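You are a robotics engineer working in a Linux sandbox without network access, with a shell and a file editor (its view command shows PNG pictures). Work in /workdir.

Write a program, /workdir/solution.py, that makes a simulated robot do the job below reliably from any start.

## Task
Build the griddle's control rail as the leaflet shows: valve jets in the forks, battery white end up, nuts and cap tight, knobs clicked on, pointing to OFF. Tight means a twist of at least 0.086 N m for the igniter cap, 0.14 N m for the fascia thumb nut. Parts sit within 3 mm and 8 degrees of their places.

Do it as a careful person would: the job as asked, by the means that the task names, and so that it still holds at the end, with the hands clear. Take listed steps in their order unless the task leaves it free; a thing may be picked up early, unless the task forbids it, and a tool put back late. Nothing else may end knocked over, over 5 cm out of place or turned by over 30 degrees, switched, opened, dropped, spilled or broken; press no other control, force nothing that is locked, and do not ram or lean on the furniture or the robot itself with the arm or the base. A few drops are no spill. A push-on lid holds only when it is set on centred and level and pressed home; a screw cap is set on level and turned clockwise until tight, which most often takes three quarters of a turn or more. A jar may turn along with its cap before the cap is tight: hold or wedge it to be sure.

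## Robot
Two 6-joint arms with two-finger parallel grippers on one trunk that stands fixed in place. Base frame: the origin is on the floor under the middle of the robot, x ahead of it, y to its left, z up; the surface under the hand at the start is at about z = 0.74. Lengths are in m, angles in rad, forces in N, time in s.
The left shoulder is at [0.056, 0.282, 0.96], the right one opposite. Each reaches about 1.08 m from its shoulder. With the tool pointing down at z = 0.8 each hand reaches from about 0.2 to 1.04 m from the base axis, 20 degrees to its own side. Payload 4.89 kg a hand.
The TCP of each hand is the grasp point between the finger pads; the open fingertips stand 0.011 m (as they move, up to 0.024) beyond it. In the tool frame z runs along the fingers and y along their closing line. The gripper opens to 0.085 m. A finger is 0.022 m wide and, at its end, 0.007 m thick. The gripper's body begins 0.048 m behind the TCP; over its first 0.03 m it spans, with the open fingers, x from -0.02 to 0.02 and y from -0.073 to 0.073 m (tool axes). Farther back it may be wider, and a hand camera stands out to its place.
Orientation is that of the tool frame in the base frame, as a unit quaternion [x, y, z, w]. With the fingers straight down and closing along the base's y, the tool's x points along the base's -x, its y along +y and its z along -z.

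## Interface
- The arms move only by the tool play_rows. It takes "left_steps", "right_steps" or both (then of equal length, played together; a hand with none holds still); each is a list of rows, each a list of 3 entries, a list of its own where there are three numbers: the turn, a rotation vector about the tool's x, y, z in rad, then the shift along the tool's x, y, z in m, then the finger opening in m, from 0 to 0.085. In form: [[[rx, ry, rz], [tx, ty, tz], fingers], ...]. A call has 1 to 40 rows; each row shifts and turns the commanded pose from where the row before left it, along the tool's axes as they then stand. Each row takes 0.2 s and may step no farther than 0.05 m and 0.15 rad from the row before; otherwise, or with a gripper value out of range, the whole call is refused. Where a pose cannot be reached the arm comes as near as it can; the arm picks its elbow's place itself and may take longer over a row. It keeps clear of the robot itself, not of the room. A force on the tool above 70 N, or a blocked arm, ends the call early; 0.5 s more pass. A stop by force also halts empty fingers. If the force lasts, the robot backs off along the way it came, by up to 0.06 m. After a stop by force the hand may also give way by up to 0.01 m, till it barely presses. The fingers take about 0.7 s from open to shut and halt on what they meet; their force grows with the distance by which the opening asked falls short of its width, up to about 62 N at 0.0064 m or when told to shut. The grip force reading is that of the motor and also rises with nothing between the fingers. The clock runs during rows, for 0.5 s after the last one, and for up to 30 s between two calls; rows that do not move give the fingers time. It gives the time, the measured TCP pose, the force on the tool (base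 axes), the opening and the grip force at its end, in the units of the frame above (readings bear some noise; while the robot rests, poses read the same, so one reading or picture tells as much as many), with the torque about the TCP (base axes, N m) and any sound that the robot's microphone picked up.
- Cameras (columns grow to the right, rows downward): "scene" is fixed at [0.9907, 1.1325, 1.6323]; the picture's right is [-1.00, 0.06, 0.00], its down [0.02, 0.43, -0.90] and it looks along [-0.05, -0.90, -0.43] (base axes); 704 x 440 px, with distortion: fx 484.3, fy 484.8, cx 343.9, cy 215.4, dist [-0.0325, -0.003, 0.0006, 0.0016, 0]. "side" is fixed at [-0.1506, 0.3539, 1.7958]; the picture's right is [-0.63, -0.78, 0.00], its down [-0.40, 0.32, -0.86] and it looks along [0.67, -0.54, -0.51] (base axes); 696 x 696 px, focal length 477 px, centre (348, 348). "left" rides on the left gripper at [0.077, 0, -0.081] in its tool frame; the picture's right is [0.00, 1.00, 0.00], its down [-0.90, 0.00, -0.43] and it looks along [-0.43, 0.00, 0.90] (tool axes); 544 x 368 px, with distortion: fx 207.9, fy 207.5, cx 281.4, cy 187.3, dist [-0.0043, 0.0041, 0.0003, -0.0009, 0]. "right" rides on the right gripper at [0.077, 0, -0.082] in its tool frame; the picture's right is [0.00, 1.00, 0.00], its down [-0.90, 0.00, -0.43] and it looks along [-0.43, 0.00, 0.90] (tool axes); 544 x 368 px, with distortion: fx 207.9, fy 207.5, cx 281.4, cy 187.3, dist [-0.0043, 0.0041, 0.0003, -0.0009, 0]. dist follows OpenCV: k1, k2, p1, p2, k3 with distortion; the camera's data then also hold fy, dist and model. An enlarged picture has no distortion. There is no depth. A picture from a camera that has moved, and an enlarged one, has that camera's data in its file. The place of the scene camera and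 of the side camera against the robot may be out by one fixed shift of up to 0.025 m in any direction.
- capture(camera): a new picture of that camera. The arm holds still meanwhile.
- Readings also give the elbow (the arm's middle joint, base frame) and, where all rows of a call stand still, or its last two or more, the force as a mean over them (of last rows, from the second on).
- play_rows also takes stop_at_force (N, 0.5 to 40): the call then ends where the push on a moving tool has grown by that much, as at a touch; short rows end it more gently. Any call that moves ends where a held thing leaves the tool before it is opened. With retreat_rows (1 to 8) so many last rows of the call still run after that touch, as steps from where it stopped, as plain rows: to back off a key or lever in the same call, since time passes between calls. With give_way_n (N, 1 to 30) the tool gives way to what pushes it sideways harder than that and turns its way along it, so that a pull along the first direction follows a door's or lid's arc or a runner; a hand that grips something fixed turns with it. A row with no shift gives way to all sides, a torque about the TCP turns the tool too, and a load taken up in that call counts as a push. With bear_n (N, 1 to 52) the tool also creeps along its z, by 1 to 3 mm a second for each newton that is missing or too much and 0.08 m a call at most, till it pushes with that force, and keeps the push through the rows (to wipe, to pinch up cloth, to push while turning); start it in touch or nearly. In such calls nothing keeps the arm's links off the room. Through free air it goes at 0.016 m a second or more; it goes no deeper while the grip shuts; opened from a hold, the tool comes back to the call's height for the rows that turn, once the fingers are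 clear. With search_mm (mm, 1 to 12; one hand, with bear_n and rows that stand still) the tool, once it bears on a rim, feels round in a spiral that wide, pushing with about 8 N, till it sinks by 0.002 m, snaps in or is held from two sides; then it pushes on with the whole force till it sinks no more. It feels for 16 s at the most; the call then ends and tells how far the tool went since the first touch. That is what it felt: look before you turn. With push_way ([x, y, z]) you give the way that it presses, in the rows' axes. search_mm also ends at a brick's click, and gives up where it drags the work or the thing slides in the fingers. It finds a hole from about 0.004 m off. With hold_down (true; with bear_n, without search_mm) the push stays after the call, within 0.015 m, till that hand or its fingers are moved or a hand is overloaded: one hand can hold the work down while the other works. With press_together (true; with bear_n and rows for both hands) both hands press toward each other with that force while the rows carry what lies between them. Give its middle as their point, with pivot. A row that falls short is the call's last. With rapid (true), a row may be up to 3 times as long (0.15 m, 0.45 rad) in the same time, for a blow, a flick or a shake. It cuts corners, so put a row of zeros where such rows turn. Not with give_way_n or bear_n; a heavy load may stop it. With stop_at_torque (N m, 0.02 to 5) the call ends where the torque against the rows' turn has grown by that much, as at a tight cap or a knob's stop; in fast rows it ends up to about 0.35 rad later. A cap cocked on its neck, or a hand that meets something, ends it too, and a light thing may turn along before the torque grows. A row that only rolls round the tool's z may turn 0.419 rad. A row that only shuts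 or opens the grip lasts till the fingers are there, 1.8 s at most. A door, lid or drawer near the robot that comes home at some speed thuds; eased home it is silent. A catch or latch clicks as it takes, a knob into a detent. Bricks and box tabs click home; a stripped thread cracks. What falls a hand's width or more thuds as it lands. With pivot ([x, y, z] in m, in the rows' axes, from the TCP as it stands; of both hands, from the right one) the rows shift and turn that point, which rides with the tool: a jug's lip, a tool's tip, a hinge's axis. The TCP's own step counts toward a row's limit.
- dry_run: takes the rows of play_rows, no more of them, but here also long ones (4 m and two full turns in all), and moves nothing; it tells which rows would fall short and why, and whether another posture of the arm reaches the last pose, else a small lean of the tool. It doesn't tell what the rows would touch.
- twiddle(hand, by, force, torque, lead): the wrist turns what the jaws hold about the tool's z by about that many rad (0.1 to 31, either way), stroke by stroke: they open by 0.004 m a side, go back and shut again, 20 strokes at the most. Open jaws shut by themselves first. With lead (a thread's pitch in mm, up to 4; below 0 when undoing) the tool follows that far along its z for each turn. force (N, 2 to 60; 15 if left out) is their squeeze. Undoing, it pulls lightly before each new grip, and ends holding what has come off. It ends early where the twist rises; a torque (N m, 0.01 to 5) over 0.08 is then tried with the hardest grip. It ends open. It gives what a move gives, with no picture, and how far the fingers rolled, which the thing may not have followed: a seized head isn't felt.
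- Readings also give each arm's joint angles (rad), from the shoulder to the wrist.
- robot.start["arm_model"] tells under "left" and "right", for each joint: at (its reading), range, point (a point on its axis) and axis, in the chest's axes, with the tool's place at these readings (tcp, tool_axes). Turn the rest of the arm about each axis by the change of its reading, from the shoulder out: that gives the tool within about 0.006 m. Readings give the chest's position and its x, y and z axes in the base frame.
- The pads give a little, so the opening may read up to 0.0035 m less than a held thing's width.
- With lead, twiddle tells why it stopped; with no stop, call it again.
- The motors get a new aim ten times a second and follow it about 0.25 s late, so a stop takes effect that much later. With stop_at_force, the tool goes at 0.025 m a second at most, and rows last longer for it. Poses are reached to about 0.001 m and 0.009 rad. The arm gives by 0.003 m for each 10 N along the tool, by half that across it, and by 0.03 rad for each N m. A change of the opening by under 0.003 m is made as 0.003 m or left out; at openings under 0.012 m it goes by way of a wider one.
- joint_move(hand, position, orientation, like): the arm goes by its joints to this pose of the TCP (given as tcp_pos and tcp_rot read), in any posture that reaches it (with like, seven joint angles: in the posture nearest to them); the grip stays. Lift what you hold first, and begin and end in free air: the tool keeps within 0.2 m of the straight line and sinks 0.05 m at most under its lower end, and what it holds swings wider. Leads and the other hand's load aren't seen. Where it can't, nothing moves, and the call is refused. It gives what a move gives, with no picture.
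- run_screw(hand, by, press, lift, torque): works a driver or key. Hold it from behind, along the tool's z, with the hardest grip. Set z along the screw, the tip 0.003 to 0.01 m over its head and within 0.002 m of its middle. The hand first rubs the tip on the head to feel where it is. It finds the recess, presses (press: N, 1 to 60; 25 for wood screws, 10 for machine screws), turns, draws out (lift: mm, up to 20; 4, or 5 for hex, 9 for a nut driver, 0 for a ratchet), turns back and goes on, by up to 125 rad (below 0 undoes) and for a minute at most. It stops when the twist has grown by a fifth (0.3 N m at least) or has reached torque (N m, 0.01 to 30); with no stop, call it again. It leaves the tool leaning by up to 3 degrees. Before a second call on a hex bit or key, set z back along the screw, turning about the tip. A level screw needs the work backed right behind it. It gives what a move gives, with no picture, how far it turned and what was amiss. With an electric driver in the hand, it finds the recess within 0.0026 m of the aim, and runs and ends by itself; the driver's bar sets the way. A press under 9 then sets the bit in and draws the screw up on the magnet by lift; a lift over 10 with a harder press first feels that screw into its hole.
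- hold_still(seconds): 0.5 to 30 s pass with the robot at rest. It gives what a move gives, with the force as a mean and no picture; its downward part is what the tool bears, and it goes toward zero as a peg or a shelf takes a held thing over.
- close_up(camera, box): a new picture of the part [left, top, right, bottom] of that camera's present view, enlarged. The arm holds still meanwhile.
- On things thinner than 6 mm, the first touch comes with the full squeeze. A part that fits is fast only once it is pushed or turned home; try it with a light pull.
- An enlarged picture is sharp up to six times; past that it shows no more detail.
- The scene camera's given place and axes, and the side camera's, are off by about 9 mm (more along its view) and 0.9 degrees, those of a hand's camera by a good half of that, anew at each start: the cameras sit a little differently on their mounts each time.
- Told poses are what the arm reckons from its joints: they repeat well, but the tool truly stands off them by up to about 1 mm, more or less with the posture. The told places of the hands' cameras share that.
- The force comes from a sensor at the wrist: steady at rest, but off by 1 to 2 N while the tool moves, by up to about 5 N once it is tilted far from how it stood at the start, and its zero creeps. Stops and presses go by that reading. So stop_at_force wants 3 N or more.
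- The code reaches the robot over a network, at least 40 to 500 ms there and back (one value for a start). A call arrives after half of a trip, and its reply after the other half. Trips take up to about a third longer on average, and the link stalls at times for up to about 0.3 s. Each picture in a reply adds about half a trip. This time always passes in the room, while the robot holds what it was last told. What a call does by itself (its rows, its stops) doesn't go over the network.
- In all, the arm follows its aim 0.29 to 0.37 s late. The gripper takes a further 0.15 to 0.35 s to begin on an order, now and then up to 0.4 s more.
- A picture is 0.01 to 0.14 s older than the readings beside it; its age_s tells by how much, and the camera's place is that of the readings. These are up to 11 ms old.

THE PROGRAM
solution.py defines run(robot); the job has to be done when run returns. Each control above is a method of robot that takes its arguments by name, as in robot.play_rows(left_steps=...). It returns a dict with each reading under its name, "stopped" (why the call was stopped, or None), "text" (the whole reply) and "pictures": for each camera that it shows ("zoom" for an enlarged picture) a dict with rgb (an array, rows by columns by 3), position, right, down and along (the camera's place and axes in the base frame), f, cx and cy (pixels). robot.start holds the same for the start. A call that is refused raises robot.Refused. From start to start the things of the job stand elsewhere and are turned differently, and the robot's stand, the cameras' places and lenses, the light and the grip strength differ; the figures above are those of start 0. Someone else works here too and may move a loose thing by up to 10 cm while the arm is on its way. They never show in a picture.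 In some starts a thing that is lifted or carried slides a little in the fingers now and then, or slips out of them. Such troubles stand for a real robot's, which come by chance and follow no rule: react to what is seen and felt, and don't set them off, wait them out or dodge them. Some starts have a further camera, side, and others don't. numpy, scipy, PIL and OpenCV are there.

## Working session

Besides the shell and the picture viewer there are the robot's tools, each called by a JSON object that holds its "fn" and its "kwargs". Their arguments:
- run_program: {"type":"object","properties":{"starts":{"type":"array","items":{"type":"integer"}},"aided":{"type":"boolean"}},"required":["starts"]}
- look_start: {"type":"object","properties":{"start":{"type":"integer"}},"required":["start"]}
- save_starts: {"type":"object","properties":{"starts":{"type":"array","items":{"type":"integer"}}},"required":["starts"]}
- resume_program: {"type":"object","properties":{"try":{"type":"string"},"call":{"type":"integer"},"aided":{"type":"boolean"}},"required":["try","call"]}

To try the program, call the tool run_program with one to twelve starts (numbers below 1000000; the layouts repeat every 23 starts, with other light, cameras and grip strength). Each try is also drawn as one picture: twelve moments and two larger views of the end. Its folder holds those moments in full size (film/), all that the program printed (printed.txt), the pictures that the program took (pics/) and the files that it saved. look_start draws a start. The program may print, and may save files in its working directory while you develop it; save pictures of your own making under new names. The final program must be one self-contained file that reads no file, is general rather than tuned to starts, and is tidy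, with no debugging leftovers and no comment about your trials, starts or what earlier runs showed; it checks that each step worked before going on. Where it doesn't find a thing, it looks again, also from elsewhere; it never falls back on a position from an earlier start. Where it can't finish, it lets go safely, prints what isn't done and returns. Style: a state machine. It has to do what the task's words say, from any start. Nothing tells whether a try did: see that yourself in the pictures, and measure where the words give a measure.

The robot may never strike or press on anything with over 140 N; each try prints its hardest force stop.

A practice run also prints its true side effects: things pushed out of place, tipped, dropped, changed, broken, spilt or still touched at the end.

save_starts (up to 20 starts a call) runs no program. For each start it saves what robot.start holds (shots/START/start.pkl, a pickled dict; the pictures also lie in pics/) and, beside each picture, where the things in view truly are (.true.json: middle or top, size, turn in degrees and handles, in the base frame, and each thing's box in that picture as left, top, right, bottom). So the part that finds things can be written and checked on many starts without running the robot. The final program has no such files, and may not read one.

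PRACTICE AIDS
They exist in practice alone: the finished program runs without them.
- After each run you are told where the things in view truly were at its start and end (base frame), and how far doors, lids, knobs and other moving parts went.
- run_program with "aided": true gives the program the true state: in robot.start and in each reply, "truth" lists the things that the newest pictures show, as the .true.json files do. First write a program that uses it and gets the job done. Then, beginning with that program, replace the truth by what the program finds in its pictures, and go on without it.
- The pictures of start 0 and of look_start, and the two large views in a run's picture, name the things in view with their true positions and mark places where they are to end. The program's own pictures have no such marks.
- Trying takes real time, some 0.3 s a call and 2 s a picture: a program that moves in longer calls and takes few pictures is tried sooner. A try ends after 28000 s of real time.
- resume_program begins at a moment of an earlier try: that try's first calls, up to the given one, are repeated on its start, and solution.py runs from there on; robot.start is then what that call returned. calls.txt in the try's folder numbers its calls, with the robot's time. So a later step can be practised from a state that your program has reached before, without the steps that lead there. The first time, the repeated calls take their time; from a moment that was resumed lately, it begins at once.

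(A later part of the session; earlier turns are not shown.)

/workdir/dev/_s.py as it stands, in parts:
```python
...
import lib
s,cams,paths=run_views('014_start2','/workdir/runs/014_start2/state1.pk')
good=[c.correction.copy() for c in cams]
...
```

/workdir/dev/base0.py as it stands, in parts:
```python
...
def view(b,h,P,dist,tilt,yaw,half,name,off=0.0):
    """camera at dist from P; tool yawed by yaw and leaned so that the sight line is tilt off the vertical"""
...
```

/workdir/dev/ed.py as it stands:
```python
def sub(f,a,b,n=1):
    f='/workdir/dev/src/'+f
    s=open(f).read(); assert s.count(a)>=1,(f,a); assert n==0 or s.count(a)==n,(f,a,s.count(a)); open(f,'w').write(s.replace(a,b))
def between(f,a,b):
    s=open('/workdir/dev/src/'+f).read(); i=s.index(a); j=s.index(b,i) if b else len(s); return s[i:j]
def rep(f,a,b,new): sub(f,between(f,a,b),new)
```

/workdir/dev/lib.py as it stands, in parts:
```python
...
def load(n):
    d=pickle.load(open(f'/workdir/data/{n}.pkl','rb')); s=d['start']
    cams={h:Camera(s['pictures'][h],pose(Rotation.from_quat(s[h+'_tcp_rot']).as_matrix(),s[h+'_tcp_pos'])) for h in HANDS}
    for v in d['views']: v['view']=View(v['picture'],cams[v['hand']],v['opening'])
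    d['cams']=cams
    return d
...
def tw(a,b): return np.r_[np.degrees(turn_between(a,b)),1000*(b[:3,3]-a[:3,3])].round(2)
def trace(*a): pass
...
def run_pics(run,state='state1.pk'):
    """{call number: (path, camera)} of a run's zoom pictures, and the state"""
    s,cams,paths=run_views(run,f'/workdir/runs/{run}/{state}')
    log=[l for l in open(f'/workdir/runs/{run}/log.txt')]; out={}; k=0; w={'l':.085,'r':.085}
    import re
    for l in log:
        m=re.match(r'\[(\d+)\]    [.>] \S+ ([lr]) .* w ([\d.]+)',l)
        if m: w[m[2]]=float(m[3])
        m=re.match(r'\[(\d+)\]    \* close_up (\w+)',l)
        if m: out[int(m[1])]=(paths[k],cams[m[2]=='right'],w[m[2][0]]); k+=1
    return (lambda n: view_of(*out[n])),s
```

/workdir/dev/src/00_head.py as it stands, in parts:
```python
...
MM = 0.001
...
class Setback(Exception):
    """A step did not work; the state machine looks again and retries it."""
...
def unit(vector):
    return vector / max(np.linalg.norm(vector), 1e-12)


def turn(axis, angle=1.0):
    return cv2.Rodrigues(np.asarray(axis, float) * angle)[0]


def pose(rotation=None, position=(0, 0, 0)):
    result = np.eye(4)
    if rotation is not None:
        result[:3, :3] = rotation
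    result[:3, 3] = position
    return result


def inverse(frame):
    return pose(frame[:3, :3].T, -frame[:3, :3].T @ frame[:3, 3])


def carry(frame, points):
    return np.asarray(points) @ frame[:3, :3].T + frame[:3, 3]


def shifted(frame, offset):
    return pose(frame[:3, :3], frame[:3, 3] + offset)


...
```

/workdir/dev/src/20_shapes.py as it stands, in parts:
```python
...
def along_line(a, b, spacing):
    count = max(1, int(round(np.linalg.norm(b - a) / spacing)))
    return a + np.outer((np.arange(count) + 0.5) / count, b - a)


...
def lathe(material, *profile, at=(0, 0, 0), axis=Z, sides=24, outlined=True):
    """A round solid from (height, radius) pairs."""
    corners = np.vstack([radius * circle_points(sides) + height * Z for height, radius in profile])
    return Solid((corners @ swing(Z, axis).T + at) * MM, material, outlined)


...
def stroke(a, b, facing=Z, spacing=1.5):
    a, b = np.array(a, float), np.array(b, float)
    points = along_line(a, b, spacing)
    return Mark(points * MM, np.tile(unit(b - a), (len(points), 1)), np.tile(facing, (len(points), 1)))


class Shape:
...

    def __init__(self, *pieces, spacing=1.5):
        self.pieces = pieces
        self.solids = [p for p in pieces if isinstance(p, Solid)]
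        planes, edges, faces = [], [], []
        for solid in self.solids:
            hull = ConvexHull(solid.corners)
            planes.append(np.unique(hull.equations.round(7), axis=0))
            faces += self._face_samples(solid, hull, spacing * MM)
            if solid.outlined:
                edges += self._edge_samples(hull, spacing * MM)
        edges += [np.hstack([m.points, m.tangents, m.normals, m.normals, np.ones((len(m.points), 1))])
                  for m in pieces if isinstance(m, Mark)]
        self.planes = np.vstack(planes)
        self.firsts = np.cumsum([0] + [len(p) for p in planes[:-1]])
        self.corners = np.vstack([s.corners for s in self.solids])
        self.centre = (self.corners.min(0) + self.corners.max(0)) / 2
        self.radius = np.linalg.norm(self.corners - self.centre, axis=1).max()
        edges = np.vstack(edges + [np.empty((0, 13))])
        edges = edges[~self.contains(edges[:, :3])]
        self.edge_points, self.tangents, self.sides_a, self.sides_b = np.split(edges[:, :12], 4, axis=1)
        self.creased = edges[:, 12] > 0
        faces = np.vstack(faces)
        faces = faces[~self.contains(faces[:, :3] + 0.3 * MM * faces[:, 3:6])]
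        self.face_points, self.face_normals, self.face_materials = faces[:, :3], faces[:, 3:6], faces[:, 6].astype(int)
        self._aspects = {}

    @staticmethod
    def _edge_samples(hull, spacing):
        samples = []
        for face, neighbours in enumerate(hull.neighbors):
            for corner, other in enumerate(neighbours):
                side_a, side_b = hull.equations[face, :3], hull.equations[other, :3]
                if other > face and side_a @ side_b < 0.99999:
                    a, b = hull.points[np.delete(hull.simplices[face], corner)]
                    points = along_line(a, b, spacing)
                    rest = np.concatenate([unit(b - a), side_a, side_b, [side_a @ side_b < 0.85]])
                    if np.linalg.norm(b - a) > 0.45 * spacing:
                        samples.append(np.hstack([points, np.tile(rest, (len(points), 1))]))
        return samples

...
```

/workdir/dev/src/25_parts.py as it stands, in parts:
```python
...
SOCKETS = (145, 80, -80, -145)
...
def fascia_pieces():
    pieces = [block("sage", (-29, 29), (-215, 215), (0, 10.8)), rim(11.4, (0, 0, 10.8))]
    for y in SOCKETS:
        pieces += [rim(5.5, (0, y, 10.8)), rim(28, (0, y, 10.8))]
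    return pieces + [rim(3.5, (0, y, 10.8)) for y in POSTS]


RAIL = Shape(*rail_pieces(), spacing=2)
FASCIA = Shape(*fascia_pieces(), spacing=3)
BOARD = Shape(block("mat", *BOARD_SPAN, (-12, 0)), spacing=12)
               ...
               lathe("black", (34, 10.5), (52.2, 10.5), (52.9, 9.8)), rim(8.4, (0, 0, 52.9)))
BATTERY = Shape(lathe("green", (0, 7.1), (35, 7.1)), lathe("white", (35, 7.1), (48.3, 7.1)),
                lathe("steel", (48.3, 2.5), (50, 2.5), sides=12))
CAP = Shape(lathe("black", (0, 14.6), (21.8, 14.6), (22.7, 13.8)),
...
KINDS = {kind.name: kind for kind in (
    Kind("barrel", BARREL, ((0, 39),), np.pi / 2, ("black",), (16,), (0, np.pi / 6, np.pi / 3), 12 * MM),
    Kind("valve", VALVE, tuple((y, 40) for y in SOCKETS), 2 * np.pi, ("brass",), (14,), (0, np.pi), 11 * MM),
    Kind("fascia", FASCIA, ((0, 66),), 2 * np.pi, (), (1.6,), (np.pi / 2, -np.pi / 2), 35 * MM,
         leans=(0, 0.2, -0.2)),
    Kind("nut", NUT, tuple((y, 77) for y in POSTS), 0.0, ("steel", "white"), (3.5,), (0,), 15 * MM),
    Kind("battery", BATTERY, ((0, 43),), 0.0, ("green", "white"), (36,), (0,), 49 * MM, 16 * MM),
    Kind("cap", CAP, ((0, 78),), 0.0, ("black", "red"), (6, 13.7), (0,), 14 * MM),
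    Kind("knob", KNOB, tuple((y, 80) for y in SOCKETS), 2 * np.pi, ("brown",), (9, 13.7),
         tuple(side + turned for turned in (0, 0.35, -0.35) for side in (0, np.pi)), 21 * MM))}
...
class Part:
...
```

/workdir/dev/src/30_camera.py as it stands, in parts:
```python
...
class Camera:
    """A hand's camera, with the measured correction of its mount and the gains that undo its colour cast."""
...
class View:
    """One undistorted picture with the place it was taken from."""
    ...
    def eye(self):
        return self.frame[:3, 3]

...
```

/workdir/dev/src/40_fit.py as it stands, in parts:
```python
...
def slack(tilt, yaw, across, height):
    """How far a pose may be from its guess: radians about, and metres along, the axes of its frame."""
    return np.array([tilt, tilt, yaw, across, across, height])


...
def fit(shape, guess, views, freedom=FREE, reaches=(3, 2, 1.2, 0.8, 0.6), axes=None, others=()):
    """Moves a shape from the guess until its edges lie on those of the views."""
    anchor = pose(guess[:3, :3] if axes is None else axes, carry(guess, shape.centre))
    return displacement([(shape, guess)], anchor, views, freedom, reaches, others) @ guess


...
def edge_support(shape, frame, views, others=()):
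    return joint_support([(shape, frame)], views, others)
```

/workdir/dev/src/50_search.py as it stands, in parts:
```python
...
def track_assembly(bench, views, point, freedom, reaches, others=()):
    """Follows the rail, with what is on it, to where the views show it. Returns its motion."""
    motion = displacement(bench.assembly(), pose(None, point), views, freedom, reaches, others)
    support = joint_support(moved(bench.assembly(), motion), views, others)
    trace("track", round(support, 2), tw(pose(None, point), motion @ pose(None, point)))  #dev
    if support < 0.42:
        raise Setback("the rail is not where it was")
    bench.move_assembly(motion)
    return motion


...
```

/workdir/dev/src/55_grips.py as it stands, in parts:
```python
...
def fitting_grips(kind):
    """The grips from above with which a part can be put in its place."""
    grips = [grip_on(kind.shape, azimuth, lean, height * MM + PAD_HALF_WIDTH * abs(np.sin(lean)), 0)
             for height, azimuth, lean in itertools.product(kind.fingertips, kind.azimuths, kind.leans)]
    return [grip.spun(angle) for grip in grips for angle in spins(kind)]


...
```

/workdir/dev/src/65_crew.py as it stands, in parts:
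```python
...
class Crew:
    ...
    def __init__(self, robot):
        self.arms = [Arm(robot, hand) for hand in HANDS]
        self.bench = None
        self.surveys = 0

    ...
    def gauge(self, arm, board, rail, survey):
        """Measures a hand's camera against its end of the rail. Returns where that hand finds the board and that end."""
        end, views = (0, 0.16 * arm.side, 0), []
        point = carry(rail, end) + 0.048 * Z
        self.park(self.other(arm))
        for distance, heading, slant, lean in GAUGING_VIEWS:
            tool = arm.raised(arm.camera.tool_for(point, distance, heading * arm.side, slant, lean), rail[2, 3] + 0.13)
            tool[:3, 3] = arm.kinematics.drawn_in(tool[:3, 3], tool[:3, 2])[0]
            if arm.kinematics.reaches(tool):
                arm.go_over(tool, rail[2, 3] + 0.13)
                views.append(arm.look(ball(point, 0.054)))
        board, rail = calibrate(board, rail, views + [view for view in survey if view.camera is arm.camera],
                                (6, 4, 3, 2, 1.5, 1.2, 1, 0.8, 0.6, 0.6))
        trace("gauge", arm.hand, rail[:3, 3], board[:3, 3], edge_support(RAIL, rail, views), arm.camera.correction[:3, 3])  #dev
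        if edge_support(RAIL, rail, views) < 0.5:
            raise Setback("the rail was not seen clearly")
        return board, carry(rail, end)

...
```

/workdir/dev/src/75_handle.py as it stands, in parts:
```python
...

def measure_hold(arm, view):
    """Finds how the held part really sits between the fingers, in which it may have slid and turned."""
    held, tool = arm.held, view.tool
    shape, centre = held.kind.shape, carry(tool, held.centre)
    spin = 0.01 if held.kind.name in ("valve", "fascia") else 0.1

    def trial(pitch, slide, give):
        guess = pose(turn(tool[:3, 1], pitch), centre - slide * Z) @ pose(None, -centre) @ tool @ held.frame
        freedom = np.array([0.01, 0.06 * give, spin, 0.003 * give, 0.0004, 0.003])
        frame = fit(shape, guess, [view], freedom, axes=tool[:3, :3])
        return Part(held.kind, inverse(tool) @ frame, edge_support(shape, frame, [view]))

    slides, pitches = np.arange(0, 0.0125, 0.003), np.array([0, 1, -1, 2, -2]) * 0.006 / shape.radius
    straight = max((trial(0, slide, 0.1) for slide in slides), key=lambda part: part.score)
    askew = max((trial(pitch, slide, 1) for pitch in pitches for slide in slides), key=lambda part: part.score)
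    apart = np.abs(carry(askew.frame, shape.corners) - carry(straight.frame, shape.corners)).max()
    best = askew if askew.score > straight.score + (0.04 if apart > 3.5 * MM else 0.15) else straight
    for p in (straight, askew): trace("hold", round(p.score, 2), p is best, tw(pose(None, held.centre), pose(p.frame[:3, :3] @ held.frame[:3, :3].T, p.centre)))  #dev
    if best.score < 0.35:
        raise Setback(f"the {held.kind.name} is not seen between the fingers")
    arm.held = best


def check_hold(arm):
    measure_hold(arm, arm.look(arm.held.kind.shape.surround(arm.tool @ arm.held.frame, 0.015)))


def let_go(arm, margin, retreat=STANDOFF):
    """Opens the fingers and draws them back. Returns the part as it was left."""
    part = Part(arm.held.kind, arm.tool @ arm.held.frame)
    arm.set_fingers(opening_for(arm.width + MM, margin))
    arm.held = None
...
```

View /tmp/m.png

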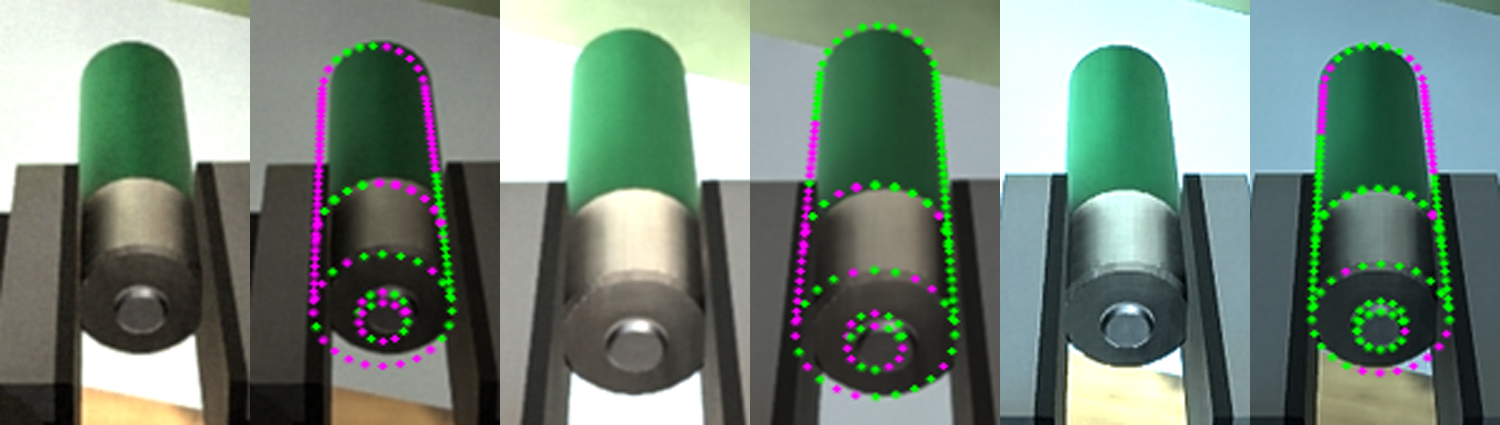

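```bash
cd /workdir/dev; python3 - <<'EOF'
from ed import *
sub('65_crew.py','(6, 4, 3, 2, 1.5, 1.2, 1, 0.8, 0.6, 0.6))','(12, 9, 6, 4, 3, 2, 1.5, 1.2, 1, 0.8, 0.6, 0.6))')
sub('65_crew.py','if edge_support(RAIL, rail, views) < 0.5:','if edge_support(RAIL, rail, views) < 0.57:')
sub('50_search.py','if support < 0.42:','if support < 0.48:')
# long edges of the fascia count less
sub('20_shapes.py','def __init__(self, *pieces, spacing=1.5):\n','def __init__(self, *pieces, spacing=1.5, most_per_edge=1000):\n')
sub('20_shapes.py','edges += self._edge_samples(hull, spacing * MM)','edges += self._edge_samples(hull, spacing * MM, most_per_edge)')
sub('20_shapes.py','def _edge_samples(hull, spacing):','def _edge_samples(hull, spacing, most):')
sub('20_shapes.py','                    points = along_line(a, b, spacing)\n                    rest','                    points = along_line(a, b, max(spacing, np.linalg.norm(b - a) / most))\n                    rest')
sub('25_parts.py','FASCIA = Shape(*fascia_pieces(), spacing=3)','FASCIA = Shape(*fascia_pieces(), spacing=3, most_per_edge=28)')
sub('25_parts.py','''lathe("green", (0, 7.1), (35, 7.1)), lathe("white", (35, 7.1), (48.3, 7.1)),
                lathe("steel", (48.3, 2.5), (50, 2.5), sides=12))''','''lathe("green", (0, 6.95), (35, 6.95)), lathe("white", (35, 6.95), (47.9, 6.95), (48.4, 6.45)),
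                lathe("steel", (48.4, 2.5), (50, 2.5), sides=12))''')
sub('25_parts.py','((0, 43),), 0.0, ("green", "white"), (36,), (0,), 49 * MM, 16 * MM)','((0, 52),), 0.0, ("green", "white"), (36,), (0,), 40 * MM, 7 * MM)')
sub('25_parts.py','((0, 78),), 0.0, ("black", "red"), (6, 13.7), (0,), 14 * MM)','((0, 82),), 0.0, ("black", "red"), (6, 13.7), (0,), 14 * MM)')
sub('25_parts.py','tuple((y, 80) for y in SOCKETS)','tuple((y, 81) for y in SOCKETS)')
rep('75_handle.py','def measure_hold','def check_hold','''def measure_hold(arm, view):
    """Finds how the held part really sits between the fingers, in which it may have slid and turned."""
    held, tool = arm.held, view.tool
    keep("hold", view=view, kind=held.kind.name, frame=held.frame)  #dev
    shape, centre = held.kind.shape, carry(tool, held.centre)
    spin = 0.01 if held.kind.name in ("valve", "fascia") else 0.1

    def trial(pitch, slide, give):
        guess = pose(turn(tool[:3, 1], pitch), centre - slide * Z) @ pose(None, -centre) @ tool @ held.frame
        frame = fit(shape, guess, [view], np.array([0.01, give, spin, 0.003, 0.0006, 0.003]), axes=tool[:3, :3])
        return Part(held.kind, frame, edge_support(shape, frame, [view]))

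    slides, pitches = np.arange(0, 0.0125, 0.003), np.array([0, 1, -1, 2, -2]) * 0.006 / shape.radius
    straight = max((trial(0, slide, 0.006) for slide in slides), key=lambda part: part.score)
    askew = max((trial(pitch, slide, 0.06) for pitch in pitches for slide in slides), key=lambda part: part.score)
    best = askew if askew.score > straight.score + 0.06 else straight
    if best.score < 0.4:
        raise Setback(f"the {held.kind.name} is not seen between the fingers")
    offset = likeliest_offset(best.centre - centre, unit(best.centre - view.eye), 40e-6 / shape.radius)
    for p in (straight, askew): trace("hold", round(p.score, 2), p is best, tw(pose(None, held.centre), pose(tool[:3, :3].T @ p.frame[:3, :3] @ held.frame[:3, :3].T, carry(inverse(tool), p.centre))), (1000 * offset @ tool[:3, :3]).round(2) if p is best else "")  #dev
    arm.held = Part(held.kind, inverse(tool) @ shifted(best.frame, centre + offset - best.centre))


def likeliest_offset(seen, sight, range_doubt):
    """One picture tells little along its line of sight. A small offset is taken as it is, a large one as a slide down."""
    across = np.linalg.norm(np.cross(seen, sight))
    expected = np.diag(np.array([0.7 * MM, 0.7 * MM, max(0.7 * MM, 2 * (across - MM))]) ** 2)
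    return expected @ np.linalg.solve(expected + range_doubt ** 2 * np.outer(sight, sight), seen)


''')
EOF
cat >> exp/devlog.py <<'EOF'
def keep(name,view,**k):
    c=view.camera
    pickle.dump(dict(png=cv2.imencode('.png',view.rgb)[1],told=view.told,focal=view.focal,middle=view.middle,opening=view.opening,cam=(c.mount,c.correction,c.gains,c.focal,c.middle,c.size),**k),open(f'{name}_{_n[0]}.pk','wb'))
EOF
cat >> lib.py <<'EOF'
def keep(*a,**k): pass
def kept(path):
    d=pickle.load(open(path,'rb')); cam=Camera.__new__(Camera); cam.mount,cam.correction,cam.gains,cam.focal,cam.middle,cam.size=d['cam']; T=d['told']
    d['view']=View(dict(rgb=cv2.imdecode(d['png'],1),right=T[:3,0],down=T[:3,1],along=T[:3,2],position=T[:3,3],f=d['focal'],cx=d['middle'][0]+.5,cy=d['middle'][1]+.5),cam,d['opening']); return d
EOF
cat > _t.py <<'EOF'
from lib import *
import lib,re,types
for run in ('014_start2','014_start1','014_start0'):
    get,s=run_pics(run); L=open(f'/workdir/runs/{run}/log.txt').read()
    for name,n in re.findall(r'MOVE (nut|battery|cap|barrel|fascia)[^\n]*True(?:(?!MOVE).)*?\[(\d+)\] hold ',L,re.S):
        v=get(int(n)); best=None
        for g in fitting_grips(KINDS[name]):
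            if name!='fascia' and g is not fitting_grips(KINDS[name])[0]: continue
            out=[]; lib.trace=lambda *a: out.append(a)
            arm=types.SimpleNamespace(held=Part(KINDS[name],inverse(g.tool)))
            try: measure_hold(arm,v)
            except Setback: continue
            if best is None or out[0][1]>best[0][1]: best=out
        print(run[-1],name,n,*([x for o in best for x in o[1:]] if best else ['lost']))
get,s=run_pics('014_start1'); lib.trace=lambda *a:None
for n,true in ((275,.124),(348,.123),(482,.125),(591,None),(218,-.015)):
    v=get(n); o=[]
    for dy in (0,.065,-.065,.03,.015):
        if true is None: continue
        f=fit(FASCIA,pose(None,(.959 if n!=218 else .975,true+dy,.753)),[v],slack(1e-4,.2,.005,.0006),(9,6,4,3,2,1.3,.8,.6),np.eye(3)); o.append((round(f[1,3],3),round(edge_support(FASCIA,f,[v]),2)))
    print(n,np.array(o).tolist())
EOF
timeout 550 python3 _t.py 2>&1 | tr -s ' '
```

```text
2 barrel 175 0.59 True [ 0.32 -0. -0.66 0.57 0.46 0.26] [0.51 0.47 0.34] 0.59 False [ 0.32 -0.01 -0.62 0.6 0.47 0.23] 
2 fascia 304 0.69 True [-0.06 -0.08 -0.08 1.81 0.73 1.19] [1.77 0.74 1.24] 0.69 False [-0.07 -0.13 -0.09 1.8 0.72 1.27] 
2 nut 322 0.79 True [ 0.03 0. -0.02 -1.72 0.59 1.76] [-0.36 0.54 -0.13] 0.79 False [ 0.02 0.41 0.01 -1.68 0.58 1.72] 
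2 nut 352 0.84 True [-0.03 -0. -0.03 -1.17 0.49 1.95] [0.21 0.46 0.31] 0.84 False [-0.03 0.34 -0.05 -1.16 0.49 1.93] 
2 battery 382 0.92 True [-0.19 0.03 0.69 -0.12 0.88 1.5 ] [0.48 0.85 0.55] 0.92 False [-0.19 0.21 0.75 -0.22 0.88 1.69] 
2 cap 412 0.84 True [ 0.01 -0.08 -0.06 0.16 0.81 0.99] [0.54 0.79 0.47] 0.85 False [-0.01 -0.44 -0.08 0.14 0.81 0.98] 
1 barrel 104 0.69 True [0.05 0.01 0.63 0.11 0.13 0.51] [0.27 0.13 0.29] 0.69 False [ 0.05 -0.14 0.86 0.3 0.12 0.22] 
1 fascia 282 lost
1 fascia 355 lost
1 fascia 489 lost
1 fascia 598 0.46 True [ 0.01 0.01 0.18 -2.22 0.08 -0.36] [-2.16 0.08 -0.44] 0.46 False [ 0.01 0.02 0.18 -2.22 0.08 -0.35] 
1 nut 619 0.86 True [-0.02 0.01 0.14 -1.98 0.22 2.13] [-0.46 0.16 -0.15] 0.89 False [-0.02 1.71 0.09 -2. 0.22 2.14] 
1 nut 649 0.78 True [-0.01 -0. -0.13 -1.58 0.48 1.87] [-0.18 0.5 0.01] 0.8 False [-0. 0.72 -0.12 -1.58 0.51 1.83] 
1 battery 678 0.86 True [ 0.3 -0. 0.03 -0.37 0.34 0.05] [-0.26 0.34 -0.12] 0.86 False [ 0.3 -0. 0.04 -0.37 0.34 0.05] 
1 cap 694 0.86 True [-0.01 -0.05 0.01 -0.12 0.76 0.44] [0.11 0.76 0.15] 0.85 False [-0.01 -0.26 0.04 -0.13 0.76 0.44] 
0 barrel 106 0.71 True [-0.13 -0. 1.15 0.65 -0.07 0.01] [ 0.47 -0.07 0.25] 0.71 False [-0.13 -0.04 1.2 0.66 -0.07 -0.01] 
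0 fascia 288 0.87 True [ 0.05 -0.62 0.08 1.97 -0.18 4.6 ] [ 1.94 -0.18 4.64] 0.91 False [ 0.06 -0.88 0.01 1.6 -0.29 5.43] 
0 nut 322 0.83 True [ 0.04 0. 0.13 -1.72 0.02 0.07] [-1.1 0.01 -0.76] 0.84 False [ 0.02 1.71 -0.03 -1.71 0.01 0.02] 
0 nut 353 0.88 True [ 0.02 -0.01 0.12 -1.74 -0.27 2.42] [-0. -0.32 0.18] 0.88 False [ 0.05 0.86 0.07 -1.75 -0.24 2.38] 
0 battery 382 0.88 True [ 0.18 0.05 -0.11 -0.23 -0.56 0.39] [-0.03 -0.57 0.08] 0.9 False [ 0.16 0.8 -0.37 -0.93 -0.55 1.54] 
0 cap 398 0.89 True [-0.03 0.06 0.15 -0.74 -0.35 1.49] [ 0.17 -0.37 0.37] 0.89 False [-0.02 0.22 0.12 -0.63 -0.35 1.36] 
275 [[0.124, 0.69], [0.189, 0.52], [0.059, 0.41], [0.155, 0.27], [0.137, 0.29]]
348 [[0.124, 0.82], [0.189, 0.57], [0.059, 0.51], [0.155, 0.3], [0.135, 0.32]]
482 [[0.128, 0.29], [0.192, 0.3], [0.064, 0.33], [0.161, 0.86], [0.139, 0.33]]
591 []
218 [[-0.015, 0.63], [0.051, 0.26], [-0.08, 0.14], [0.015, 0.27], [0.0, 0.26]]
```

```bash
cd /workdir; ls; wc -l dev/src/*; cat dev/build.sh
```

```text
__pycache__
data
dev
pics
runs
shots
solution.py
start0
    97 dev/src/00_head.py
   104 dev/src/10_kin.py
    37 dev/src/15_materials.py
   180 dev/src/20_shapes.py
   149 dev/src/25_parts.py
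   101 dev/src/30_camera.py
   143 dev/src/40_fit.py
   126 dev/src/45_rail.py
    75 dev/src/48_bench.py
   285 dev/src/50_search.py
   138 dev/src/55_grips.py
   145 dev/src/60_arm.py
   168 dev/src/65_crew.py
   173 dev/src/70_plan.py
   112 dev/src/75_handle.py
   112 dev/src/77_haul.py
   140 dev/src/80_assemble.py
   131 dev/src/90_job.py
  2416 total
#!/bin/bash
# build.sh [extra.py ...] : concatenates the sources into solution.py. With extras: dev build (devlog + extras); without: lines marked #dev are stripped
cd /workdir
if [ $# -gt 0 ]; then cat dev/src/*.py dev/exp/devlog.py "$@" > solution.py; else cat dev/src/*.py | grep -v '#dev$' > solution.py; fi
python3 -m py_compile solution.py && wc -l solution.py
```

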